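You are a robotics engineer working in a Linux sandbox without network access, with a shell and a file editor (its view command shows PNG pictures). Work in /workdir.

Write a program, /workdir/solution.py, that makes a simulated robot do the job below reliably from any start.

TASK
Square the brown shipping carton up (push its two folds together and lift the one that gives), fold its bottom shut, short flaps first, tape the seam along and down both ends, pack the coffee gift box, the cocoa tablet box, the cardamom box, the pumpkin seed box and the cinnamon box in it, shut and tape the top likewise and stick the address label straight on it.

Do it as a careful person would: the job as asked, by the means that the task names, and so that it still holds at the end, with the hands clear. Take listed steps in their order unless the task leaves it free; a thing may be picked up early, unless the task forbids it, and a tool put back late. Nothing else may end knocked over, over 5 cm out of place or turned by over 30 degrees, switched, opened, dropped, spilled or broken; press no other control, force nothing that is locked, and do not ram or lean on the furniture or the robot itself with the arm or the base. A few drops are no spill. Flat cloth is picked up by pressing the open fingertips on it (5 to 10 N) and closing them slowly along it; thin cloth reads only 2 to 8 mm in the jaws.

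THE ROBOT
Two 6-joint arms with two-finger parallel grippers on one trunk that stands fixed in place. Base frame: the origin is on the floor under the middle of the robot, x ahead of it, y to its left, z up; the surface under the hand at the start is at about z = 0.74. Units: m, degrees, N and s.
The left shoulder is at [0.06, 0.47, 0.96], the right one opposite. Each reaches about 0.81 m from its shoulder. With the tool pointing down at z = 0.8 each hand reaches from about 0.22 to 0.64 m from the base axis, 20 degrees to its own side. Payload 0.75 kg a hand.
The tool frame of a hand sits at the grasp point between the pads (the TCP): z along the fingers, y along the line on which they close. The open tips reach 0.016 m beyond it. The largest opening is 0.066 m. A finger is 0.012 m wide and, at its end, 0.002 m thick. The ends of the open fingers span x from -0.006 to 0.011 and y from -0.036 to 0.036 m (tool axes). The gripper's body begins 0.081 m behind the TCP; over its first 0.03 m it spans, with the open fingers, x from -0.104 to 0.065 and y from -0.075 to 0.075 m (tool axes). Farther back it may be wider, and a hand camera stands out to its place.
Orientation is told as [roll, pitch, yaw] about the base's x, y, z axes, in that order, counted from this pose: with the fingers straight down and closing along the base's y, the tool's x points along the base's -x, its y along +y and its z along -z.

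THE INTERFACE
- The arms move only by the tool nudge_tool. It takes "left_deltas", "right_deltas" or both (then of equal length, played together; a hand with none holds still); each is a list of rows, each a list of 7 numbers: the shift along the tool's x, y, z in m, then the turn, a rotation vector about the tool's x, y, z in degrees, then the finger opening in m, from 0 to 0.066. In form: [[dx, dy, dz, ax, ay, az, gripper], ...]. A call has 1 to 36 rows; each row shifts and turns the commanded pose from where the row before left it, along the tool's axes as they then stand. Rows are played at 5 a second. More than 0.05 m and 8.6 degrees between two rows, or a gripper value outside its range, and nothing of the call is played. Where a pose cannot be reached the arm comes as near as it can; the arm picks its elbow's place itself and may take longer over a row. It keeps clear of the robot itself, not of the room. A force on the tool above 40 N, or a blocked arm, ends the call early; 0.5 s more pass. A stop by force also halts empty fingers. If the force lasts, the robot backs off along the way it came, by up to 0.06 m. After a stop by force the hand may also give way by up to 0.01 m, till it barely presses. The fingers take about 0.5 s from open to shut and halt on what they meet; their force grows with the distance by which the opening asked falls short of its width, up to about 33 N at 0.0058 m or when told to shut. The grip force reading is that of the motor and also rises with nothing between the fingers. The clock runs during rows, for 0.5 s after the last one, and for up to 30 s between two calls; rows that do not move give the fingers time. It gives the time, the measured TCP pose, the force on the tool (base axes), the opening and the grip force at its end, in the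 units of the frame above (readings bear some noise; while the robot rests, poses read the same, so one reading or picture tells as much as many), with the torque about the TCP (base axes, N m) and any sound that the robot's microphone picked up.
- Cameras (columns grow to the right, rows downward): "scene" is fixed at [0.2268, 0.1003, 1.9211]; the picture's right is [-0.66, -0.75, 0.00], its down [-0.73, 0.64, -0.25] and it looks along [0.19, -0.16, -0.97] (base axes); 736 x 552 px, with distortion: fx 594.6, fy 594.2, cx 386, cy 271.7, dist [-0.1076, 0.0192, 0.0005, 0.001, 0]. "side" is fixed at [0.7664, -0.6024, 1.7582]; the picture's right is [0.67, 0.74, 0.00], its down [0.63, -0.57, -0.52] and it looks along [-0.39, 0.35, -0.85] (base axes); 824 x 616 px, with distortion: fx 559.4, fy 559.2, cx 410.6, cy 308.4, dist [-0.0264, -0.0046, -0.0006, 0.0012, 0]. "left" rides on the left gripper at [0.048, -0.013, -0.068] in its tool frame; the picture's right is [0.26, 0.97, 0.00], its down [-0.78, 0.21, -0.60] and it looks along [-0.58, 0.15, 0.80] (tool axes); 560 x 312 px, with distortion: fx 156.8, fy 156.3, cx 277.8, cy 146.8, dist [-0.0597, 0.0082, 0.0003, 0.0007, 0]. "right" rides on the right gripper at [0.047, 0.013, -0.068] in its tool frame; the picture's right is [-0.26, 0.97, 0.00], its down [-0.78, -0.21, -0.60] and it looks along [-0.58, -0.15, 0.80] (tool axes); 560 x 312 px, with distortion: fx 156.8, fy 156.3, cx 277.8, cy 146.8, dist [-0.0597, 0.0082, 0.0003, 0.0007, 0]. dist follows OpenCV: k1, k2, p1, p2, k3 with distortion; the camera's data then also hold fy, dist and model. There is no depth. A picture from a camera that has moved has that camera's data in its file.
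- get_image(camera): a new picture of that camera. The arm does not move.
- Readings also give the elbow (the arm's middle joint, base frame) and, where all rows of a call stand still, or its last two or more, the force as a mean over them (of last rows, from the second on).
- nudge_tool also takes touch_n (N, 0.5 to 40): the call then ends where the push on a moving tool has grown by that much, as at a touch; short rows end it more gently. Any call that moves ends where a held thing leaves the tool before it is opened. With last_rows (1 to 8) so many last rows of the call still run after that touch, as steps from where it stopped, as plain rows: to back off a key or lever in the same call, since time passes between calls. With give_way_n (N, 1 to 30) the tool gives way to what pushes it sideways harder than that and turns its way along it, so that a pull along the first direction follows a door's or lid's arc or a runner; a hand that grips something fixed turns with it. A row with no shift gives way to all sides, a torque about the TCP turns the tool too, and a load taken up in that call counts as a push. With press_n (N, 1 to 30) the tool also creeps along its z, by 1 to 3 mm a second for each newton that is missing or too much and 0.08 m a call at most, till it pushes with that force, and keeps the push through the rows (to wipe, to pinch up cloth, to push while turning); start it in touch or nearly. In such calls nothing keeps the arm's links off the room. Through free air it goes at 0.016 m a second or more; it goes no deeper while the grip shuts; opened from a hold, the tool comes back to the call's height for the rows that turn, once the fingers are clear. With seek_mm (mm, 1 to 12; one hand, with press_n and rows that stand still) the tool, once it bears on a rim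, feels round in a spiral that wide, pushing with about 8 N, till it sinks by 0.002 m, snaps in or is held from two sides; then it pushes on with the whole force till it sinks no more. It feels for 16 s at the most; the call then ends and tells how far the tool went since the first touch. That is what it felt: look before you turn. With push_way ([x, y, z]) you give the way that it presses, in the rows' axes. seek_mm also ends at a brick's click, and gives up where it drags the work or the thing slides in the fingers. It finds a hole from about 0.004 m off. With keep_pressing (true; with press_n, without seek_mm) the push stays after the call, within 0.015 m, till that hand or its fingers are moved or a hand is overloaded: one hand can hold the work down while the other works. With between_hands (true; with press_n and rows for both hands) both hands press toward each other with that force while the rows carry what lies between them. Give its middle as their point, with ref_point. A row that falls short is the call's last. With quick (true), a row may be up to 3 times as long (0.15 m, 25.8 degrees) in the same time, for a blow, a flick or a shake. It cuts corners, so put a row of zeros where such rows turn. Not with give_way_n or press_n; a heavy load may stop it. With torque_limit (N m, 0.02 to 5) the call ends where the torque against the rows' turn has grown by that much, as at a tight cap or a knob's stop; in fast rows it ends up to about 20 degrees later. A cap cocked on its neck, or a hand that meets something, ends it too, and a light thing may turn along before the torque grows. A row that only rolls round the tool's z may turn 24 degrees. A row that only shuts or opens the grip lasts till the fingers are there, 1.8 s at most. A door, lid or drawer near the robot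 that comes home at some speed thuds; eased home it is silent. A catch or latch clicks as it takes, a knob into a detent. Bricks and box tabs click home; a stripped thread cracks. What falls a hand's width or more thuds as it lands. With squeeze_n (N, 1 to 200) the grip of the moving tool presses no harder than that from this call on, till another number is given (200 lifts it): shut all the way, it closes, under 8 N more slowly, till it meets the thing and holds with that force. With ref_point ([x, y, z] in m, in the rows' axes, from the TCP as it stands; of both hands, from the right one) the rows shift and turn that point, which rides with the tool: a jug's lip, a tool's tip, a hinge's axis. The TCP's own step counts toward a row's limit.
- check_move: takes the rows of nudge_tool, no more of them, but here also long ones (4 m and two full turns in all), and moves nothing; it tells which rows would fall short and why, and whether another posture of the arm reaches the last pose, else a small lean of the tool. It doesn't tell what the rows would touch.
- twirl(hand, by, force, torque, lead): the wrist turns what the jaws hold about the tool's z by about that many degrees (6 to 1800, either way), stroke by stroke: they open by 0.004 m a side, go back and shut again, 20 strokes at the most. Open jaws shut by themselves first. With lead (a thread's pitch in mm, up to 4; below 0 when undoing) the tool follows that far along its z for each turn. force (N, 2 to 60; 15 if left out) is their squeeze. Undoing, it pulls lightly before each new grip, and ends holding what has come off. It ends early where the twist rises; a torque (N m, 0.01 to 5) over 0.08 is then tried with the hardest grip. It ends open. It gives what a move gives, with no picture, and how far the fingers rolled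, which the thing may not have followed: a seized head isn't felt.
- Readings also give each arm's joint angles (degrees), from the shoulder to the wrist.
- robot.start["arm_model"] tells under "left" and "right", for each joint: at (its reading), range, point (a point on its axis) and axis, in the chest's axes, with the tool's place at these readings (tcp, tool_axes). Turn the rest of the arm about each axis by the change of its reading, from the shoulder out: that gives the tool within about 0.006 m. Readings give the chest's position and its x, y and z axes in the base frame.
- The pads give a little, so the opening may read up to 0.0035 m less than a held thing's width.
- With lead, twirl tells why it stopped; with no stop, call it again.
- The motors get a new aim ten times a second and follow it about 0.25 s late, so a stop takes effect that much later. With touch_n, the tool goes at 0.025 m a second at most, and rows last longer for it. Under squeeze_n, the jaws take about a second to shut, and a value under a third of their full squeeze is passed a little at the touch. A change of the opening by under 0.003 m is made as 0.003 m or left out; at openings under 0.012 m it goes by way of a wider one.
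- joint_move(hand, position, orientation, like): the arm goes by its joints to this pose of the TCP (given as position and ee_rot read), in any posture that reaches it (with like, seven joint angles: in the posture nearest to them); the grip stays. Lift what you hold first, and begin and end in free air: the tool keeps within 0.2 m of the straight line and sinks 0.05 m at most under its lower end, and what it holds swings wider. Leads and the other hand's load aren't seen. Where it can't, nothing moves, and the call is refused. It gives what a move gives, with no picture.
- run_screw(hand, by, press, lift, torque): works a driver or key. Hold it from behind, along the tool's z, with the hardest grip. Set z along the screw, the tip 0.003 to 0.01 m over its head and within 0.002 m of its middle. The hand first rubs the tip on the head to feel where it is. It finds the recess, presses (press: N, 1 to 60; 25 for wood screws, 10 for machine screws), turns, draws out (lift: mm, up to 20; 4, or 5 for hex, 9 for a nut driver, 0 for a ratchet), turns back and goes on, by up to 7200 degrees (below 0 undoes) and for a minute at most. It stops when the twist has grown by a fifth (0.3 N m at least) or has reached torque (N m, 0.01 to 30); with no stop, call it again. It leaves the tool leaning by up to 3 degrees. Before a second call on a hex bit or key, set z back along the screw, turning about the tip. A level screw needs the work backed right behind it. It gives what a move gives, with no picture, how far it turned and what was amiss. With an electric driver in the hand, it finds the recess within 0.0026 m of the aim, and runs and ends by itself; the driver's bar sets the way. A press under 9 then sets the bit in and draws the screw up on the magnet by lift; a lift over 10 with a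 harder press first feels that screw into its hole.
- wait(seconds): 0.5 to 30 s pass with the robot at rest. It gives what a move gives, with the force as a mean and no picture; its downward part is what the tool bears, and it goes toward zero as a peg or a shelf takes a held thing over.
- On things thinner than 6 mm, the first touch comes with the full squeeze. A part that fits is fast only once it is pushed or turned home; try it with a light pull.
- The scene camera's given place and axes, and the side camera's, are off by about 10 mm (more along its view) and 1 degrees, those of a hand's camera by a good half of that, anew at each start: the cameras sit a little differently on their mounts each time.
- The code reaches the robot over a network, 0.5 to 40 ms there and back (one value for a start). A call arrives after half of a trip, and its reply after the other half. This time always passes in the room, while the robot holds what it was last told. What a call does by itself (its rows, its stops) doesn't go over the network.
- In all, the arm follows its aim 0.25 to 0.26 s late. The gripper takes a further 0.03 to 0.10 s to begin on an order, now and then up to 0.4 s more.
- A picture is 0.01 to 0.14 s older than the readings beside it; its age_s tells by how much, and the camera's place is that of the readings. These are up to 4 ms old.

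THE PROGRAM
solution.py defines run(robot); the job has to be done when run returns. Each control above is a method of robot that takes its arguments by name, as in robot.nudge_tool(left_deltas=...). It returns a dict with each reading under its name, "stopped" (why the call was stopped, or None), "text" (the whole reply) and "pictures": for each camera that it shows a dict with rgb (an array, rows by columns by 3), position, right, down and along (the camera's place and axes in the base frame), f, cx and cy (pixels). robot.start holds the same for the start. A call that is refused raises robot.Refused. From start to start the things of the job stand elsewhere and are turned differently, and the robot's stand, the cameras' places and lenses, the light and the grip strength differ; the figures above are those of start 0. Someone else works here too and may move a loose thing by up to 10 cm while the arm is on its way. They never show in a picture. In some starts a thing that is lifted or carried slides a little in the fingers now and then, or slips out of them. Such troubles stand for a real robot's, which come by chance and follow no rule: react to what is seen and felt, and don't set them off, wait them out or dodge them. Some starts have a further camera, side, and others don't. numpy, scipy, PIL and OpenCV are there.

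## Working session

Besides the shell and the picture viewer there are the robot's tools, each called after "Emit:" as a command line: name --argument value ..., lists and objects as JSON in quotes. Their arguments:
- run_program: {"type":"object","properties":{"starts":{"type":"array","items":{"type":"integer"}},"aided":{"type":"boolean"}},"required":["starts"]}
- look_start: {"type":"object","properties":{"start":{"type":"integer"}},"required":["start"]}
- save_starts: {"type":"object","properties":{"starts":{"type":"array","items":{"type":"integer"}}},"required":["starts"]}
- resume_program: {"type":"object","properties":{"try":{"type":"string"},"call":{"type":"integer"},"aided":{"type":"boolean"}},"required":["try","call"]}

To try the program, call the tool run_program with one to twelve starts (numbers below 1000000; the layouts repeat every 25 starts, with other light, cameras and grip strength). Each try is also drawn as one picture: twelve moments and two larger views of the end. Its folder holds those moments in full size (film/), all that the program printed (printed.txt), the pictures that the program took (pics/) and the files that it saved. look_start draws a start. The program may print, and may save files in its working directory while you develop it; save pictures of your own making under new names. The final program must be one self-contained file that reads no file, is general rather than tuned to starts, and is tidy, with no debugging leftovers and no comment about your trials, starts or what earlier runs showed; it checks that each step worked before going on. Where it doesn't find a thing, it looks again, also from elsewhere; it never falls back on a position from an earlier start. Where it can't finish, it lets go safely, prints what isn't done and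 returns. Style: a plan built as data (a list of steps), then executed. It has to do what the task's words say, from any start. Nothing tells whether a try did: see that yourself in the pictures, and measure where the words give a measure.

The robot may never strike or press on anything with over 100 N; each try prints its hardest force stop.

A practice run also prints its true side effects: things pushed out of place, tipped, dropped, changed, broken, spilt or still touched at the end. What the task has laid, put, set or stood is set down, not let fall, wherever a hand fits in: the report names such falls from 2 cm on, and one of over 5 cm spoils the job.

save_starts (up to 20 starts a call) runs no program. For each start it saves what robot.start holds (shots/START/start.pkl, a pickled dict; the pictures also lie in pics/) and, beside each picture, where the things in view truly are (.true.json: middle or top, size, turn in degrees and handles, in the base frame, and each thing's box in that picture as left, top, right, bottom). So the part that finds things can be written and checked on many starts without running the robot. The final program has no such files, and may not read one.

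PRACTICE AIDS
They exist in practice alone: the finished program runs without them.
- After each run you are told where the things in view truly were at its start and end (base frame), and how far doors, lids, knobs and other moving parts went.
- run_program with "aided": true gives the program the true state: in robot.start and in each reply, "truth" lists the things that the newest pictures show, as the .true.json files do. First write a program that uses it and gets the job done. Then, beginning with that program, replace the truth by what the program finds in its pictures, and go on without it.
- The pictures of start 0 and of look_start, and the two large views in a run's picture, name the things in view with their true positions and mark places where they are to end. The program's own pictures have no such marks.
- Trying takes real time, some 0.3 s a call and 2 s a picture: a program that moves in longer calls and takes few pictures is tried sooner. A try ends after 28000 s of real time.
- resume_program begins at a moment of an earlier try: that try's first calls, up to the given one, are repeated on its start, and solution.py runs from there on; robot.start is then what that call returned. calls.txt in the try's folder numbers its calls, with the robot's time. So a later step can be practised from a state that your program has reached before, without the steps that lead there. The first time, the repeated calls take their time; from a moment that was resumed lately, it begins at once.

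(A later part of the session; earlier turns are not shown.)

```bash
cd /workdir; cat src/a_geometry.py src/b_motion.py
```

```text
"""Assembles a flat shipping carton, packs five boxes in it, tapes it shut and labels it.

Lengths are in metres and angles in degrees, in the robot's base frame.
"""
import re
from collections import namedtuple
from functools import partial

import cv2
import numpy as np
from scipy import ndimage
from scipy.optimize import least_squares
from scipy.spatial import cKDTree
from scipy.spatial.transform import Rotation

# --------------------------------------------------------------------------- geometry

X, Y, Z = np.eye(3)
DOWN = np.diag([-1.0, 1.0, -1.0])  # tool axes with the fingers straight down
TABLE = 0.74
TIP = 0.016  # the fingertips reach this far beyond the tool's centre point
OPEN = 0.066

Pose = namedtuple("Pose", "p R gap", defaults=(None, None))  # None keeps that part as it is


class Trouble(Exception):
    """A step did not work."""


def require(condition, complaint):
    if not condition:
        raise Trouble(complaint)


def vec(*values):
    return np.array(values, float)


def norm(v):
    return float(np.linalg.norm(v))


def unit(v):
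    return np.asarray(v, float) / norm(v)


def sin(angle):
    return np.sin(np.radians(angle))


def cos(angle):
    return np.cos(np.radians(angle))


def tan(angle):
    return np.tan(np.radians(angle))


def wrap(angle, period=360):
    return (angle + period / 2) % period - period / 2


def heading(yaw):
    return vec(cos(yaw), sin(yaw), 0)


def yaw_of(v):
    return float(np.degrees(np.arctan2(v[1], v[0])))


def flat(p):
    return vec(p[0], p[1], 0)


def rot_x(a):
    return np.array([[1, 0, 0], [0, cos(a), -sin(a)], [0, sin(a), cos(a)]])


def rot_y(a):
    return np.array([[cos(a), 0, sin(a)], [0, 1, 0], [-sin(a), 0, cos(a)]])


def rot_z(a):
    return np.array([[cos(a), -sin(a), 0], [sin(a), cos(a), 0], [0, 0, 1]])


def rotvec(R):
    return Rotation.from_matrix(R).as_rotvec(degrees=True)


def rotation(v):
    return cv2.Rodrigues(np.radians(np.asarray(v, float)))[0]


def aim(z, x=None, y=None):
    """Tool axes with the fingers along z and the tool's x (or y) as near as can be to x (or y)."""
    z = unit(z)
    if y is None:
        y = np.cross(z, x)
    y = unit(y - z * (z @ y))
    return np.column_stack([np.cross(y, z), y, z])


def pointing(yaw, pitch, flip=1):
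    """Tool axes pointing toward yaw and pitch below level, the fingers side by side."""
    return aim(heading(yaw) * cos(pitch) - Z * sin(pitch), y=flip * heading(yaw + 90))


def tips_at(point, R, gap=None):
    return Pose(point - TIP * R[:, 2], R, gap)


def backed(pose, distance, gap=None):
    """The pose drawn back along its fingers."""
    return Pose(pose.p - distance * pose.R[:, 2], pose.R, pose.gap if gap is None else gap)


def shifted(pose, offset, gap=None):
    return Pose(pose.p + offset, pose.R, pose.gap if gap is None else gap)


def between(a, b, share):
    return Pose(a.p + (b.p - a.p) * share, a.R @ rotation(rotvec(a.R.T @ b.R) * share), b.gap)


def ramp(value, low, high):
    return np.clip((value - low) / (high - low), 0, 1)


def grid(*ranges):
    return np.stack(np.meshgrid(*ranges, indexing="ij"), -1).reshape(-1, len(ranges))


def block(centre, axes, half):
    """A cuboid as four rows: its centre and its three half edges."""
    return np.vstack([centre, (axes * half).T])


def span(low, high):
    return block(np.add(low, high) / 2, np.eye(3), np.abs(np.subtract(high, low)) / 2)


def placed(blocks, origin, axes):
    blocks = np.asarray(blocks) @ axes.T
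    blocks[:, 0] += origin
    return blocks


class Guess:
    """Numbers that pictures are to pin down, and how far off they may be beforehand."""

    def __init__(self, value, spread):
        self.value, self.prior, self.spread = vec(*value), vec(*value), vec(*spread)


# --------------------------------------------------------------------------- arms

SIDES = ("left", "right")
JOINT_MIN = vec(-175, -104, 2, -175, -105, -175)
JOINT_MAX = vec(175, 70, 178, 175, 126, 175)
ELBOW = vec(0.06, 0, 0.3)  # from the shoulder, with the upper arm upright
FOREARM = 0.3
HAND = 0.1997  # from the wrist to the tool's centre point
REACH = 0.565  # the wrist is kept this near to the shoulder
FRICTION = vec(0.15, 0.8, 0.36, 0.12, 0.17, 0.2)  # how far each joint trails its command
SAG_WRIST = vec(0, 2.7, 0.8, 0, 0, 0)  # how far it sags for each metre of lever to the wrist
SAG_HAND = vec(0, 0.7, 1.0, 1.8, 1.5, 0)  # and from there to the fingers
GIVE = vec(0.32, 0.32, 0.17, 0.72, 0.3, 3)  # how far it gives for each newton metre
ROWS_PER_CALL = 36
Posture = namedtuple("Posture", "q gap", defaults=(OPEN,))
PARKED = Posture((-30, -40, 120, 0, 90, 0))  # out of the scene camera's view of the table


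def hand_blocks(gap):
    """Fingers, then the body of a hand, in the tool's axes."""
    fingers = [span((-wide, way * gap / 2, start), (wide, way * (gap / 2 + thick), end)) for way in (1, -1)
               for wide, thick, start, end in ((0.011, 0.008, 0, TIP), (0.019, 0.018, -0.025, 0), (0.029, 0.028, -0.08, -0.025))]
    return np.array(fingers + [span((-0.025, -0.075, -0.107), (0.025, 0.075, -0.081)),
                               span((-0.113, -0.023, -0.145), (-0.04, 0.023, -0.098)),
                               span((0.03, -0.03, -0.1), (0.065, 0.03, -0.075)),
                               span((-0.045, -0.03, -0.235), (0.035, 0.03, -0.1))])


def link_block(start, end, across, half):
    return block((start + end) / 2, aim(end - start, y=across), (half, half, norm(end - start) / 2 + half))


class Arm:
    """One arm: its kinematics, its readings and what it has been told."""

    def __init__(self, side):
        self.side = side
        self.sign = 1 if side == "right" else -1
        self.shoulder = vec(0.06, -0.47 * self.sign, 0.96)
        self.offsets = Guess([0] * 6, [1.5, 1, 1.5, 2.5, 2.5, 2.5])  # of the joints from their readings
        self.seat = Guess([0] * 6, [0.007, 0.007, 0.004, 0.25, 0.25, 0.01])  # shift and tilt of the shoulder
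        self.mount = Guess([0] * 6, [0.004, 0.004, 0.006, 0.6, 0.6, 0.6])  # shift and turn of the hand camera
        self.told = self.q = self.gap = None  # as read
        self.goal_q = self.goal_gap = None  # where it is meant to be
        self.sent = None  # the commanded pose that brings it there
        self.way = np.zeros(6)  # in which sense each joint moved last
        self.trim = np.zeros(6)  # what a load adds to the joints' sag
        self.adrift = False  # whether the robot's command may differ from the one sent

    def read(self, reply):
        angles = Rotation.from_euler("xyz", reply[self.side + "_ee_rot"], degrees=True)
        self.told = Pose(vec(*reply[self.side + "_position"]), angles.as_matrix() @ DOWN)
        self.q = np.delete(vec(*reply[self.side + "_joint angles"]), 2)
        self.gap = reply[self.side + "_finger_gap"]

    @property
    def pose(self):
        return self.corrected(self.told, self.q)

    @property
    def goal(self):
        return self.pose_at(self.goal_q, self.goal_gap)

    @property
    def tips(self):
        return self.pose.p + TIP * self.pose.R[:, 2]

    @property
    def lag(self):
        """How far the tool stands off its goal, which is how hard it presses."""
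        return self.pose.p - self.goal.p

    def ideal(self, q):
        """Elbow, wrist and tool points from the shoulder, the tool's axes and the joints' axes of a faultless arm."""
        s = self.sign
        turret = rot_z(s * q[0])
        forearm = turret @ rot_y(q[1] + q[2])
        twisted = forearm @ rot_z(s * q[3])
        R = twisted @ rot_y(q[4]) @ rot_z(s * q[5])
        elbow = turret @ rot_y(q[1]) @ ELBOW
        wrist = elbow + FOREARM * forearm[:, 2]
        axes = np.array([s * Z, turret[:, 1], turret[:, 1], s * forearm[:, 2], twisted[:, 1], s * R[:, 2]])
        return np.array([elbow, wrist, wrist + HAND * R[:, 2]]), R, axes

    def links(self, q):
        """Elbow, wrist and tool points and the tool's axes when the joints read q."""
        points, R, _ = self.ideal(q + self.offsets.value)
        tilt = rotation(self.seat.value[3:])
        return points @ tilt.T + self.shoulder + self.seat.value[:3], tilt @ R

    def pose_at(self, q, gap=None):
        points, R = self.links(q)
        return Pose(points[2], R, gap)

    def corrected(self, told, q):
        (points, R, _), real = self.ideal(q), self.pose_at(q)
        return Pose(real.p + told.p - self.shoulder - points[2], real.R @ R.T @ told.R)

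    def blocks(self, q, gap):
        """The hand's blocks, then forearm and upper arm."""
        (elbow, wrist, tool), R = self.links(q)
        across = heading(self.sign * q[0] + 90)
        return np.vstack([placed(hand_blocks(gap), tool, R),
                          [link_block(elbow, wrist, across, 0.033), link_block(self.shoulder, elbow, across, 0.04)]])

    def reach(self, pose):
        return norm(pose.p - HAND * pose.R[:, 2] - self.shoulder - self.seat.value[:3])

    def eased(self, pose):
        """The pose, leaned about its fingertips as far toward the shoulder as it takes to reach it."""
        if self.reach(pose) <= REACH:
            return pose
        fingers, length = pose.R[:, 2], HAND + TIP
        tips = pose.p + TIP * fingers
        ray = tips - self.shoulder - self.seat.value[:3]
        most = np.arccos(min((ray @ ray + length ** 2 - REACH ** 2) / (2 * norm(ray) * length), 1))
        lean = np.degrees(np.arccos(fingers @ unit(ray)) - most)
        return tips_at(tips, rotation(lean * unit(np.cross(fingers, ray))) @ pose.R, pose.gap)

    def joints_for(self, pose, near=None):
        """Joint readings for the pose, with the wrist nearest to near or least twisted; None if it is too far away."""
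        s, tilt = self.sign, rotation(self.seat.value[3:])
        w = (pose.p - HAND * pose.R[:, 2] - self.shoulder - self.seat.value[:3]) @ tilt
        upper, slant = norm(ELBOW), np.degrees(np.arctan2(ELBOW[0], ELBOW[2]))
        c = (w @ w - upper ** 2 - FOREARM ** 2) / (2 * upper * FOREARM)
        if abs(c) > 1:
            return None
        bend = np.degrees(np.arccos(c))
        lean = np.degrees(np.arctan2(np.hypot(w[0], w[1]), w[2])
                          - np.arctan2(FOREARM * sin(bend), upper + FOREARM * c))
        M = (tilt @ rot_z(yaw_of(w)) @ rot_y(lean + bend)).T @ pose.R
        twist, roll = yaw_of(M[:, 2]), yaw_of((-M[2, 0], M[2, 1]))
        pitch = np.degrees(np.arccos(np.clip(M[2, 2], -1, 1)))
        arm = (s * yaw_of(w), lean - slant, bend + slant)
        both = (vec(*arm, s * twist, pitch, s * roll), vec(*arm, s * twist + 180, -pitch, s * roll + 180))
        return min((wrap(q - self.offsets.value) for q in both),
                   key=lambda q: abs(q[3]) + 10 * max(-35 - q[4], 0) if near is None else np.abs(wrap(q - near))[3:].sum())

    def along_line(self, start, end, q, count):
        """Joint readings from q on, in so many steps along the straight way between two poses."""
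        angles = [q]
        for share in np.arange(1, count + 1) / count:
            angles.append(self.joints_for(between(start, end, share), angles[-1]))
            require(within_limits(angles[-1]), f"the {self.side} arm cannot follow the way to {end.p.round(2)}")
        return np.array(angles)

    def ways_along(self, path):
        """With the wrist bent either way: how far the joints keep off their limits along the poses, and the first posture."""
        path = [self.eased(pose) for pose in path]
        q = self.joints_for(path[0])
        for angles in ([q], [self.joints_for(path[0], wrap(q + (0, 0, 0, 180, -2 * q[4], 180)))]):
            for pose in path[1:]:
                angles.append(angles[-1] + wrap(self.joints_for(pose, angles[-1]) - angles[-1]))
            yield np.minimum(angles - JOINT_MIN, JOINT_MAX - angles)[:, 3:].min(), Posture(tuple(angles[0]), path[0].gap)

    def start_of(self, path):
        return max(self.ways_along(path))[1]

    def can_reach(self, pose, margin=4, reach=0.585):
        return self.reach(pose) < reach and within_limits(self.joints_for(pose), margin)

    def pushing(self, pose, force):
        """The pose to aim at so that the fingertips push with that force when they are held in the pose."""
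        q = self.joints_for(self.eased(pose), self.goal_q)
        (elbow, wrist, tool), R, axes = self.ideal(q)
        levers = tool + TIP * R[:, 2] - np.array([0 * Z, 0 * Z, elbow, wrist, wrist, wrist])
        return self.pose_at(q + GIVE * (np.cross(axes, levers) @ force), pose.gap)

    def command_for(self, q, way):
        """The pose to command so that the soft joints come to rest at q."""
        (elbow, wrist, tool), _, axes = self.ideal(q)
        hubs = np.array([0 * Z, 0 * Z, elbow, wrist, wrist, wrist])
        lift = SAG_WRIST * np.cross(axes, wrist - hubs)[:, 2] + SAG_HAND * np.cross(axes, tool - wrist)[:, 2]
        points, R, _ = self.ideal(np.clip(q + lift + FRICTION * way + self.trim, JOINT_MIN + 0.5, JOINT_MAX - 0.5))
        return Pose(self.shoulder + points[2], R)

    def row_to(self, q, gap):
        """The next row of a nudge, which takes the arm on to the joint angles q."""
        self.way = np.clip(self.way + (q - self.goal_q) / 0.15, -1, 1)
        self.goal_q, self.goal_gap = q, gap
        new, old = self.command_for(q, self.way), self.sent
        shift, turn = old.R.T @ (new.p - old.p), rotvec(old.R.T @ new.R)
        shift *= min(1, 0.049 / max(norm(shift), 1e-9))
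        turn *= min(1, 8.5 / max(norm(turn), 1e-9))
        self.sent = Pose(old.p + old.R @ shift, old.R @ rotation(turn))
        return [*map(float, shift), *map(float, turn), float(np.clip(gap, 0, OPEN))]

    def rest_where_it_is(self, gap):
        """After a stop the robot's command is the pose at which it stands."""
        self.goal_q, self.goal_gap, self.sent, self.adrift = self.q, gap, self.told, True


def within_limits(q, margin=0):
    return q is not None and bool((q > JOINT_MIN + margin).all() and (q < JOINT_MAX - margin).all())


class Rig:
    """Moves both arms along paths of poses."""

    def __init__(self, robot):
        self.robot = robot
        self.arms = {side: Arm(side) for side in SIDES}
        self.left, self.right = self.arms.values()
        self.sounds = []
        for arm in self.arms.values():
            arm.read(robot.start)
            arm.rest_where_it_is(OPEN)

    def call(self, name, **arguments):
        reply = getattr(self.robot, name)(**arguments)
        if "left_position" in reply:
            for arm in self.arms.values():
                arm.read(reply)
        for heard in re.findall(r"heard: (.*)", reply["text"]):
            self.sounds += re.findall(r"\w+", heard)
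        for side in re.findall(r"(left|right) hand out of reach", reply["text"]):
            self.arms[side].adrift = True
        return reply

    def anchor(self, side):
        """Tell an arm in free air its pose outright, as rows only ever add to the pose commanded before."""
        arm = self.arms[side]
        if arm.adrift or np.abs(arm.goal_q - arm.q).max() > 8:
            pose = arm.command_for(arm.goal_q, arm.way)
            angles = Rotation.from_matrix(pose.R @ DOWN).as_euler("xyz", degrees=True)
            try:
                self.call("joint_move", hand=side, position=pose.p.tolist(), orientation=angles.tolist(),
                          like=np.insert(arm.goal_q, 2, 0).tolist())
                arm.sent, arm.adrift = pose, False
            except self.robot.Refused:
                pass

    def leap(self, arm, posture):
        """Go to a posture through a straight wrist, where rows would leave open which way it bends."""
        arm.goal_q = vec(*posture.q)
        self.anchor(arm.side)
        require(np.abs(arm.goal_q - arm.q).max() < 15, f"the {arm.side} arm has not come to its posture")

    def plan(self, paths, step, turn, by_joints):
        """Joint angles and finger openings, row by row, for paths that both arms follow together."""
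        rows = {side: [] for side in paths}
        here = {side: (self.arms[side].goal, self.arms[side].goal_q) for side in paths}
        for index in range(max(map(len, paths.values()))):
            legs, count = {}, 1
            for side, path in paths.items():
                arm, (start, q0) = self.arms[side], here[side]
                end = path[min(index, len(path) - 1)]
                if isinstance(end, Posture):
                    end, q1 = arm.pose_at(vec(*end.q), end.gap), vec(*end.q)
                else:
                    end = arm.eased(Pose(*(old if new is None else new for old, new in zip(start, end))))
                    q1 = arm.joints_for(end)
                require(not by_joints or within_limits(q1), f"the {side} arm cannot reach {end.p.round(2)}")
                samples = [arm.pose_at(q) for q in np.linspace(q0, q1, 13)] if by_joints else [start, end]
                pace = max(max(norm(b.p - a.p) / step, norm(rotvec(a.R.T @ b.R)) / turn)
                           for a, b in zip(samples, samples[1:]))
                count = max(count, int(np.ceil(max(pace * (len(samples) - 1), by_joints and np.abs(q1 - q0).max() / 12))))
                legs[side] = start, end, q0, q1
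            for count in (count, 2 * count, 3 * count):
                parts = {side: np.linspace(q0, q1, count + 1) if by_joints else self.arms[side].along_line(start, end, q0, count)
                         for side, (start, end, q0, q1) in legs.items()}
                fastest = max(np.abs(np.diff(part, axis=0)).max() for part in parts.values())
                if fastest < 16:
                    break
            require(fastest < 60, "a wrist cannot follow its way")
            for side, (_, end, _, _) in legs.items():
                rows[side] += [(q, end.gap) for q in parts[side][1:]]
                here[side] = end, parts[side][-1]
        return rows

    def play(self, rows):
        """Play planned rows; returns why the robot stopped, or None."""
        while len(next(iter(rows.values()))):
            deltas = {side + "_deltas": [self.arms[side].row_to(*row) for row in part[:ROWS_PER_CALL]]
                      for side, part in rows.items()}
            stopped, done = self.call("nudge_tool", **deltas)["stopped"], ROWS_PER_CALL
            if stopped:
                at = re.search(r"row (\d+)", stopped)
                done = min(int(at.group(1)) if at else done, len(next(iter(deltas.values()))))
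                for side, part in rows.items():
                    self.arms[side].rest_where_it_is(part[max(done - 1, 0)][1])
                if "left the tool" not in stopped:
                    return stopped
                rows = {side: part[:done] + part[max(done - 1, 0):] for side, part in rows.items()}
            rows = {side: part[done:] for side, part in rows.items()}
        return None

    def move(self, left=None, right=None, step=0.025, turn=6, rest=1, by_joints=False):
        """Move to a pose or through a list of poses, by at most step and turn a row, and rest some rows."""
        paths = {side: path if isinstance(path, list) else [path]
                 for side, path in zip(SIDES, (left, right)) if path is not None}
        rows = self.plan(paths, step, turn, by_joints)
        return self.play({side: part + part[-1:] * rest for side, part in rows.items()})

    def swing(self, left=None, right=None):
        """Move through free air by the joints."""
        stopped = self.move(left, right, step=0.04, turn=8, rest=2, by_joints=True)
        require(not stopped, f"an arm was stopped on its way: {stopped}")
        for side, path in zip(SIDES, (left, right)):
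            if path is not None:
                self.anchor(side)

    def move_one(self, arm, path, **pace):
        return self.move(**{arm.side: path}, **pace)

    def swing_one(self, arm, path):
        self.swing(**{arm.side: path})

    def follow(self, pairs, **pace):
        """Move both hands through a list of pairs of poses."""
        return self.move(*map(list, zip(*pairs)), **pace)

    def back_off(self, distance, gap=None):
        self.move(*(backed(arm.goal, distance, gap) for arm in self.arms.values()))

    def grip(self, rest=4, **gaps):
        self.move(**{side: Pose(None, None, gap) for side, gap in gaps.items()}, rest=rest)

    def settle(self, *sides, tries=2):
        """In free air, take out what the arms stand off their goals."""
        for side in sides or SIDES:
            self.anchor(side)
        for _ in range(tries):
            rows = {}
            for side in sides or SIDES:
                arm = self.arms[side]
                error = arm.goal_q - arm.q
                if norm(arm.lag) > 0.0015 or np.abs(error[3:]).max() > 0.7:
                    arm.trim = np.clip(arm.trim + error, -4, 4)
                    arm.way = np.where(np.abs(error) > 0.12, np.sign(error), arm.way)
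                    rows[side] = [(arm.goal_q, arm.goal_gap)] * 2
            if rows:
                self.play(rows)
```

```bash
cd /workdir; cat src/c_sight.py src/d_things.py
```

```text
# --------------------------------------------------------------------------- pictures

WORK_AREA = grid(np.arange(0.3, 0.72, 0.01), np.arange(-0.65, 0.65, 0.01), [TABLE])


def covers(blocks, eye, rays):
    """Whether each ray from the eye meets any of the blocks."""
    hit = np.zeros(len(rays), bool)
    for centre, inverse in zip(blocks[:, 0], np.linalg.inv(blocks[:, 1:])):
        start, way = ((eye - centre) @ inverse)[:, None], inverse.T @ rays.T + 1e-12
        one, other = (-1 - start) / way, (1 - start) / way
        hit |= np.maximum(np.minimum(one, other).max(0), 0) < np.maximum(one, other).min(0)
    return hit


class View:
    """One picture, its camera, and its colours told relative to the blue of the table."""

    def __init__(self, picture, arm, guesses):
        self.rgb = picture["rgb"].astype(np.float32)
        self.focal = vec(picture["f"], picture.get("fy", picture["f"]))
        self.centre = vec(picture["cx"], picture["cy"])
        self.dist = vec(*picture.get("dist", [0] * 5))
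        self.given = Pose(vec(*picture["position"]), np.array([picture["right"], picture["down"], picture["along"]]).T)
        self.arm, self.guesses = arm, guesses
        if arm:
            self.told, self.q, self.gap = arm.told, arm.q, arm.gap
            self.given = Pose((self.given.p - arm.told.p) @ arm.told.R, arm.told.R.T @ self.given.R)
        self.state = self.tool = self.eye = self.axes = self.colours = None
        self.shades = {}
        self.place()

    def place(self):
        """Put the camera where the guesses have it: the first moves it on its mount, the last with its hand."""
        state = np.concatenate([guess.value for guess in self.guesses])
        if not np.array_equal(state, self.state):
            self.state, self.eye, self.axes = state, self.given.p + state[:3], rotation(state[3:6]) @ self.given.R
            if self.arm:
                p, R, _ = self.arm.corrected(self.told, self.q)
                self.tool = Pose(p + state[-6:-3], rotation(state[-3:]) @ R)
                self.eye, self.axes = self.tool.p + self.tool.R @ self.eye, self.tool.R @ self.axes

    def project(self, points):
        local = (points - self.eye) @ self.axes
        x, y = np.clip(local[..., :2] / np.maximum(local[..., 2:], 1e-3), -3.5, 3.5).T
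        k1, k2, p1, p2, k3 = self.dist
        r = x * x + y * y
        radial = 1 + r * (k1 + r * (k2 + r * k3))
        return np.array([x * radial + 2 * p1 * x * y + p2 * (r + 2 * x * x),
                         y * radial + p1 * (r + 2 * y * y) + 2 * p2 * x * y]).T * self.focal + self.centre

    def rays(self, pixels):
        ideal = ((np.asarray(pixels, float) - self.centre) / self.focal).reshape(-1, 1, 2)
        plain = cv2.undistortPointsIter(ideal, np.eye(3), self.dist, None, None, (cv2.TERM_CRITERIA_COUNT, 20, 0))
        return np.insert(plain[:, 0], 2, 1, axis=1) @ self.axes.T

    def sample(self, image, pixels):
        """The image's values at pixels, given as an array of rows of points."""
        parts = [cv2.remap(image, np.float32(pixels[at:at + 30000]), None, cv2.INTER_LINEAR) for at in range(0, len(pixels), 30000)]
        return np.concatenate(parts) if parts else np.zeros(pixels.shape[:2] + image.shape[2:])

    def hide(self, blocks):
        """Note which pixels the blocks stand before."""
        height, width = self.rgb.shape[:2]
        pixels = grid(np.arange(2, height, 4), np.arange(2, width, 4))[:, ::-1]
        covered = covers(blocks, self.eye, self.rays(pixels)).reshape(len(range(2, height, 4)), -1)
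        clear = cv2.resize(np.float32(~covered), (width, height))
        clear[[0, -1]] = clear[:, [0, -1]] = 0
        self.shades["clear"] = cv2.erode(np.float32(clear > 0.5), np.ones((7, 7)))

    def shows(self, points):
        ahead = (points - self.eye) @ self.axes[:, 2] > 0.02
        return ahead & (self.sample(self.shades["clear"], self.project(points)[:, None])[:, 0] > 0.5)

    def balance(self, table=None):
        """Tell each pixel's log red and log blue over green and its light relative to the table's; returns these."""
        logs = np.log(cv2.GaussianBlur(self.rgb, (0, 0), 0.7) + 8)
        colours = np.dstack([logs[..., 0] - logs[..., 1], logs[..., 2] - logs[..., 1], logs.mean(2)])
        shown = WORK_AREA[self.shows(WORK_AREA)]
        if len(shown) > 100:
            seen = self.sample(colours, self.project(shown)[:, None])[:, 0]
            seen = seen[seen[:, 2] > np.percentile(seen[:, 2], 90) - 0.8]
            blueness = seen[:, 1] - seen[:, 0]
            if table is None:
                table = np.median(seen[blueness > np.percentile(blueness, 85) - 0.15], axis=0)
            alike = seen[np.linalg.norm(seen[:, :2] - table[:2], axis=1) < 0.12]
            if len(alike) > 30:
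                table = vec(*table[:2], np.median(alike[:, 2]))
        self.colours = np.float32(colours - table)
        return table

    def shade(self, name):
        """How much each pixel is of the named colour, from 0 to 1."""
        if name not in self.shades:
            self.shades[name] = 1 - self.shade(name[4:]) if name.startswith("not ") \
                else np.float32(COLOURS[name](*self.colours.transpose(2, 0, 1)))
        return self.shades[name]


COLOURS = {
    "table": lambda red, blue, light: (ramp(np.abs(red - blue + 0.04 + 0.05 * light), 0.2, 0.13) * ramp(np.abs(red + blue), 0.17, 0.09)
                                       * ramp(light, -1.4, -1.1)),
    "card": lambda red, blue, light: (ramp(red - blue, 0.3, 0.45) * ramp(red - blue, 1.6, 1.35) * ramp(red, -0.05, 0.05)
                                      * ramp(blue + 0.6 * red, 0.05, -0.05) * ramp(light, -1.5, -1.2)),
    "red": lambda red, blue, light: ramp(red + 0.6 * blue, 0.35, 0.55),
    "tape": lambda red, blue, light: ramp(red - blue, 0.85, 1.15),
    "dark": lambda red, blue, light: ramp(light, -0.55, -0.85),
    "white": lambda red, blue, light: ramp(light, -0.25, 0.05) * ramp(red - blue, 0.06, 0.12) * ramp(red - blue, 0.62, 0.5),
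}


class Shape(Guess):
    """A thing made of blocks, which follow from some numbers; the first three are x, y and yaw."""

    def __init__(self, build, colours, value, spread):
        super().__init__(value, spread)
        self.build, self.colours, self.built = build, colours, (None, None)

    @property
    def blocks(self):
        if self.built[0] != tuple(self.value):
            self.built = tuple(self.value), self.build(*self.value)
        return self.built[1]

    @property
    def centre(self):
        return flat(self.value)

    @property
    def yaw(self):
        return self.value[2]

    def outline(self, view, spacing=0.008):
        """A function that gives points along its outline in the view; their tangents, and the way outward."""
        blocks, index, local, along = self.blocks, [], [], []
        for number, lengths in enumerate(np.linalg.norm(blocks[:, 1:], axis=2)):
            for axis, count in enumerate((2 * lengths / spacing).astype(int)):
                for corner in ((1, 1), (1, -1), (-1, 1), (-1, -1)):
                    local += [(1, *corner[:axis], (2 * k + 1) / count - 1, *corner[axis:]) for k in range(count)]
                index += [number] * 4 * count
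                along += [axis + 1] * 4 * count
        index, local = np.array(index), np.array(local)
        points, tangents = np.einsum("nk,nkd->nd", local, blocks[index]), blocks[index, along]
        rays = points - view.eye
        aside = np.cross(rays, tangents)
        aside /= np.linalg.norm(aside, axis=1)[:, None]
        hair = aside * np.linalg.norm(rays, axis=1)[:, None] * 0.4 / view.focal[0]
        this, that = covers(blocks, view.eye, rays + hair), covers(blocks, view.eye, rays - hair)
        keep = (this != that) & view.shows(points)
        index, local = index[keep], local[keep]
        return (lambda: np.einsum("nk,nkd->nd", local, self.blocks[index]), tangents[keep],
                np.where(this[:, None], -aside, aside)[keep])


class Fingers:
    """The outline of the open fingers in their own hand's camera, the nearer finger first."""
    colours = ("dark", "not dark")
    CORNERS = np.array([[(0.0143, 0.0415, -0.009), (0.0084, 0.0325, TIP), (-0.0028, 0.033, TIP), (-0.017, 0.0368, -0.024)],
                        [(0.0155, -0.0352, -0.009), (0.008, -0.0325, TIP), (-0.0024, -0.033, TIP), (-0.0016, -0.0267, -0.024)]])

    def outline(self, view):
        corners, steps = self.CORNERS * (1, view.arm.sign, 1), np.r_[0:0.9:12j, 1.25:1.75:4j, 2.08:2.99:14j]
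        tangents = np.diff(corners, axis=1)[:, steps.astype(int)]
        points = corners[:, steps.astype(int)] + tangents * (steps % 1)[:, None]
        outward = points - corners.mean(1, keepdims=True)
        return (lambda: view.tool.p + points.reshape(-1, 3) @ view.tool.R.T,
                tangents.reshape(-1, 3) @ view.tool.R.T, outward.reshape(-1, 3) @ view.tool.R.T)


class Sighting:
    """The places where a view shows the edges of a shape, looked for within reach pixels of its outline."""

    def __init__(self, view, shape, reach):
        view.place()
        self.view, self.shape = view, shape
        self.points, tangents, outward = shape.outline(view)
        self.found = np.zeros(len(tangents), bool)
        self.normals = self.places = np.zeros((0, 2))
        if len(tangents):
            pixels, ahead, beside = (view.project(self.points() + 0.002 * way) for way in (0, tangents, outward))
            normals = (ahead - pixels)[:, ::-1] * (1, -1)
            normals *= (np.sign((normals * (beside - pixels)).sum(1)) / (np.linalg.norm(normals, axis=1) + 1e-12))[:, None]
            self.look_along(pixels, normals, reach)

    def look_along(self, pixels, normals, reach):
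        view, offsets = self.view, np.arange(-reach - 5, reach + 5.1, 0.5)
        lines = pixels[:, None] + offsets[:, None] * normals[:, None]
        inside, outside = (ndimage.uniform_filter1d(view.sample(view.shade(name), lines), 5, axis=1)
                           for name in self.shape.colours)
        merit = inside[:, 5:-15] * outside[:, 16:-4] * (1 - 0.5 * outside[:, 5:-15])
        best = np.argmax(merit * (1 - 0.25 * np.abs(offsets[10:-10]) / reach)
                         + 0.1 * (outside[:, 12:-8] - outside[:, 8:-12]), axis=1)
        places = pixels + offsets[best + 10, None] * normals
        for _ in range(2):
            profile = view.sample(view.rgb, places[:, None] + np.arange(-3, 3.1, 0.5)[:, None] * normals[:, None])
            profile -= profile[:, -2:].mean(1, keepdims=True)
            contrast = profile[:, :2].mean(1)
            share = np.einsum("nkc,nc->nk", profile, contrast) / ((contrast ** 2).sum(1)[:, None] + 1)
            places += (0.5 * np.clip(share, 0, 1).sum(1, keepdims=True) - 3.25) * normals
        self.found = (merit[np.arange(len(best)), best] > 0.45) & (np.linalg.norm(contrast, axis=1) > 12)
        self.normals, self.places = normals[self.found], places[self.found]

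    def misses(self):
        """By how many pixels the outline lies outside the edges found for it."""
        self.view.place()
        return ((self.view.project(self.points()[self.found]) - self.places) * self.normals).sum(1)


def fit(pairs, guesses, reaches):
    """Adjust the guesses till, for each pair of view and shape, the outline lies on the edges; returns the sightings."""
    columns = [(guess, k) for guess in guesses for k in np.flatnonzero(guess.spread)]
    spread = vec(*(guess.spread[k] for guess, k in columns))
    for reach in reaches:
        sightings = [Sighting(view, shape, reach) for view, shape in pairs]
        for scale in (reach / 3, reach / 6):
            misses = [sighting.misses() for sighting in sightings]
            slopes = [np.zeros((len(part), len(columns))) for part in misses]
            for column, (guess, k) in enumerate(columns):
                guess.value[k] += 0.01 * guess.spread[k]
                for sighting, part, slope in zip(sightings, misses, slopes):
                    if len(part) and (guess is sighting.shape or guess in sighting.view.guesses):
                        slope[:, column] = (sighting.misses() - part) / 0.01
                guess.value[k] -= 0.01 * guess.spread[k]
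            misses, slopes = np.concatenate(misses), np.vstack(slopes)
            drift, step = vec(*(guess.value[k] - guess.prior[k] for guess, k in columns)) / spread, 0 * spread
            for _ in range(5):
                weighted = slopes.T / (1 + ((misses + slopes @ step) / max(scale, 0.5)) ** 2) / max(reach / 4, 1) ** 2
                step = -np.linalg.solve(weighted @ slopes + np.eye(len(columns)), weighted @ misses + drift)
            for (guess, k), change in zip(columns, step * spread):
                guess.value[k] += change
    return sightings


def match(sightings):
    """The share of the outline in sight that lies on edges."""
    return sum((np.abs(s.misses()) < 1.2).sum() for s in sightings) / (sum(len(s.found) for s in sightings) + 4)


def on_edges(view, shape):
    """The share of the shape's outline that lies on sharp edges, whatever their colours."""
    edges = np.linalg.norm(cv2.morphologyEx(view.colours, cv2.MORPH_GRADIENT, np.ones((3, 3))), axis=2)
    points = shape.outline(view, 0.004)[0]()
    return (view.sample(edges, view.project(points)[:, None]) > 0.15).sum() / (len(points) + 4)


def laid(points, places):
    """For each place (x, y, yaw) the points turned and shifted to it."""
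    spots = (points[:, 0] + 1j * points[:, 1]) * np.exp(1j * np.radians(places[:, 2:])) + places[:, :1] + 1j * places[:, 1:2]
    return np.dstack([spots.real, spots.imag, np.broadcast_to(points[:, 2], spots.shape)])


def evidence(view, name, points):
    """How much the view has the colour at rows of points, on average for each row; hidden points count as a third."""
    clear = view.shades["clear"]
    return view.sample(view.shade(name) * clear + (1 - clear) / 3 - 1 / 3, view.project(points)).mean(1) + 1 / 3


def likelihoods(view, shape, places, grain):
    """For each place, how well the colours on both sides of the shape's outline suit its standing there."""
    shown, view.shades["clear"] = view.shades["clear"], np.ones_like(view.shades["clear"])
    points, _, outward = shape.outline(view)
    view.shades["clear"] = shown
    every = max(len(outward) // 40, 1)
    return sum(evidence(view, name, laid(((points() + way * grain * outward - shape.centre) @ rot_z(shape.yaw))[::every], places))
               for name, way in zip(shape.colours, (-1, 1))) / 2


class Eyes:
    """Takes pictures and keeps what is known of the cameras."""

    def __init__(self, rig):
        self.rig = rig
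        self.scene = Guess([0] * 6, [0.008, 0.008, 0.012, 0.7, 0.7, 0.7])
        self.tables = {}  # the table's colour in each camera

    def look(self, camera="scene"):
        return self.view(camera, self.rig.call("get_image", camera=camera)["pictures"][camera])

    def view(self, camera, picture):
        own = self.rig.arms.get(camera)
        slack = Guess([0] * 6, [0.0007] * 3 + [0.12] * 3)
        view = View(picture, own, [own.mount, own.offsets, own.seat, slack] if own else [self.scene])
        view.hide(np.vstack([arm.blocks(arm.q, arm.gap)[np.r_[:6, 11] if arm is own else slice(None)]
                             for arm in self.rig.arms.values()]))
        self.tables[camera] = view.balance(self.tables.get(camera))
        return view


# --------------------------------------------------------------------------- the things of the job

LENGTH, WIDTH, FLAP, SHEET = 0.24, 0.17, 0.085, 0.0035  # the carton
LONG_HINGE, SHORT_HINGE = 0.051, 0.047  # from the middle of its walls
ON_FLAPS = TABLE + LONG_HINGE + FLAP  # the level of that middle, as the carton stands
ON_END = TABLE + (LENGTH + SHEET) / 2
ON_BOTTOM = TABLE + LONG_HINGE + SHEET / 2
Box = namedtuple("Box", "size colour")  # the colour is the mean of its top
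BOXES = {"coffee gift box": Box((0.1, 0.054, 0.04), (-0.1, -0.33, -0.08)),
         "cardamom box": Box((0.07, 0.046, 0.03), (-0.18, -0.16, 0.07)),
         "pumpkin seed box": Box((0.075, 0.048, 0.032), (0.12, -0.47, 0.28)),
         "cinnamon box": Box((0.09, 0.04, 0.028), (0.42, -0.42, 0.11)),
         "cocoa tablet box": Box((0.095, 0.052, 0.036), (0.37, -0.3, -0.17))}
PLATE = span((-0.3, -0.7, TABLE), (0.185, 0.7, 0.83))  # on which the arms stand
LOOSE = (0.03, 0.03, 10)  # how far a thing may be off the place where it is looked for


def carton_blocks(opening, bottom_flaps=(0,) * 4, top_flaps=(0,) * 4):
    """Walls and flaps about the front wall's middle: x toward the top, y along that wall and z toward the back wall."""
    side = vec(0, -cos(opening), sin(opening))
    walls = ((0 * Y, Y, LENGTH, LONG_HINGE), (WIDTH * side, -Y, LENGTH, LONG_HINGE),
             ((WIDTH * side - LENGTH * Y) / 2, -side, WIDTH, SHORT_HINGE),
             ((WIDTH * side + LENGTH * Y) / 2, side, WIDTH, SHORT_HINGE))
    blocks = []
    for (middle, along, length, hinge), *angles in zip(walls, bottom_flaps, top_flaps):
        inward = vec(0, -along[2], along[1])
        blocks.append([middle, hinge * X, length / 2 * along, SHEET / 2 * inward])
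        for way, angle in zip((-X, X), angles):
            out, face = way * cos(angle) + inward * sin(angle), inward * cos(angle) - way * sin(angle)
            blocks.append([middle + hinge * way + FLAP / 2 * out, FLAP / 2 * out, (length / 2 - 0.002) * along,
                           SHEET / 2 * face])
    return np.array(blocks)


def lying_carton(x, y, yaw, opening):
    return placed(carton_blocks(opening), vec(x, y, TABLE + SHEET / 2), rot_z(yaw))


def standing_carton(level, x, y, yaw, opening, *upper_flaps):
    """The carton with the middle of its walls at that level."""
    along, across = heading(yaw), heading(yaw - 90)
    front = vec(x, y, level) - WIDTH / 2 * heading(yaw + opening - 180)
    axes = np.column_stack([-along, -Z, across] if level == ON_END else [-Z, along, across])
    return placed(carton_blocks(opening, upper_flaps, (90 if level == ON_BOTTOM else 0,) * 4), front, axes)


class Site(namedtuple("Site", "centre yaw level opening", defaults=(90,))):
    """Where the carton stands; 'along' runs with its seam and 'across' toward its back wall."""
    along = property(lambda self: heading(self.yaw))
    across = property(lambda self: heading(self.yaw + self.opening - 180))

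    def at(self, along, across, up):
        return self.centre + along * self.along + across * self.across + (self.level + up) * Z

    def shape(self, flaps, doubt=(0.02, 0.02, 6, 3, 4, 4, 4, 4)):
        """The carton there, with its upper flaps (front, back, right, left) folded in by these angles."""
        return Shape(partial(standing_carton, self.level), ("card", "not card"),
                     (*self.centre[:2], self.yaw, self.opening, *flaps), doubt)


def clearance(blocks, obstacles, shifts=np.zeros((1, 3))):
    """For each shift of the blocks, how far they keep from the obstacles that stand as high; negative if they overlap."""
    ways = np.array([heading(yaw) for yaw in range(0, 360, 10)] + [-Z]).T
    own, other = (way * part[:, 0] @ ways + np.abs(part[:, 1:] @ ways).sum(1) for way, part in ((1, blocks), (-1, obstacles)))
    return -(own[:, None] + other + (shifts @ ways)[:, None, None]).min(3).max((1, 2))


def disc_blocks(centre, radius, half_height):
    return [block(centre, rot_z(turn), (radius * cos(11.25), radius * sin(11.25), half_height))
            for turn in np.arange(0, 180, 22.5)]


# The tape gun about the middle of its handle: x toward the roller, z along the roll's axis.
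GUN_REDS = np.array([span((-0.062, -0.01, -0.0135), (0.062, 0.01, 0.0135)), *disc_blocks(vec(0.1245, 0.024, 0.023), 0.0385, 0.001)])
GUN_TAPE = np.array([span((0.17, -0.044, -0.024), (0.246, -0.012, 0.024)), *disc_blocks(vec(0.1245, 0.024, 0), 0.054, 0.024)])
GUN_BULK = np.array([GUN_REDS[0], span((0.07, -0.028, -0.029), (0.178, 0.076, 0.029)), span((0.178, -0.04, -0.029), (0.242, 0.01, 0.029))])
GUN_LEVEL = TABLE + 0.029


def lying_gun(x, y, yaw, blocks=GUN_REDS):
    return placed(blocks, vec(x, y, GUN_LEVEL), rot_z(yaw))


def lying_box(size, x, y, yaw):
    return block(vec(x, y, TABLE + size[2] / 2), rot_z(yaw), vec(*size) / 2)[None]


def lying_label(x, y, yaw, z=0.815):
    return block(vec(x, y, z), rot_z(yaw), (0.057, 0.038, 0.0002))[None]


def standing_feeder(x, y, yaw):
    return placed([span((-0.085, -0.06, 0), (0.033, 0.06, 0.075))], vec(x, y, TABLE), rot_z(yaw))


def put(shape, place):
    shape.value[:len(place)] = shape.prior[:len(place)] = place


def search(view, shape, spots, yaws, grain, colour=None):
    """Put the shape at that one of the spots and yaws which suits the view best, and fit it there."""
    if len(spots):
        places = np.c_[np.repeat(spots[:, :2], len(yaws), axis=0), np.tile(yaws, len(spots))]
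        scores = likelihoods(view, shape, places, grain)
        if colour:
            top = shape.blocks[0]
            face = grid(*[np.linspace(-0.85, 0.85, 9)] * 2) @ top[1:3] @ rot_z(shape.yaw) + (top[0, 2] + top[3, 2]) * Z
            mean = view.sample(view.colours, view.project(laid(face, places))).mean(1)
            scores -= 0.02 * np.minimum((((mean - colour) / (0.07, 0.07, 0.2)) ** 2).sum(1), 40)
        put(shape, places[np.argmax(scores)])
    return match(fit([(view, shape)], [shape], (8, 4, 3)))


def spots_of(view, colour, z, taken, near_edge, step=0.008):
    """Points at the height z over the table, round which the view has the colour and none of the blocks taken."""
    spots = grid(np.arange(near_edge + 0.01, 0.78, step), np.arange(-0.7, 0.7, step), [z])
    spots = spots[evidence(view, colour, spots[:, None] + grid([-0.007, 0, 0.007], [-0.007, 0, 0.007], [0])) > 0.7]
    spots = spots[evidence(view, "table", spots[:, None] + [0.1 * heading(yaw) for yaw in range(0, 360, 20)]) > 0.25]
    return spots[~covers(np.vstack(taken), view.eye, spots - view.eye)]


def table_edge(view):
    """The x at which the table begins."""
    xs = np.arange(0.4, 0.18, -0.002)
    blue = view.sample(view.shade("table"), view.project(grid(xs, np.arange(-0.55, 0.55, 0.02), [TABLE]).reshape(len(xs), -1, 3)))
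    return xs[np.argmax(np.append(blue.mean(1)[:-1] < 0.15, True))]
```

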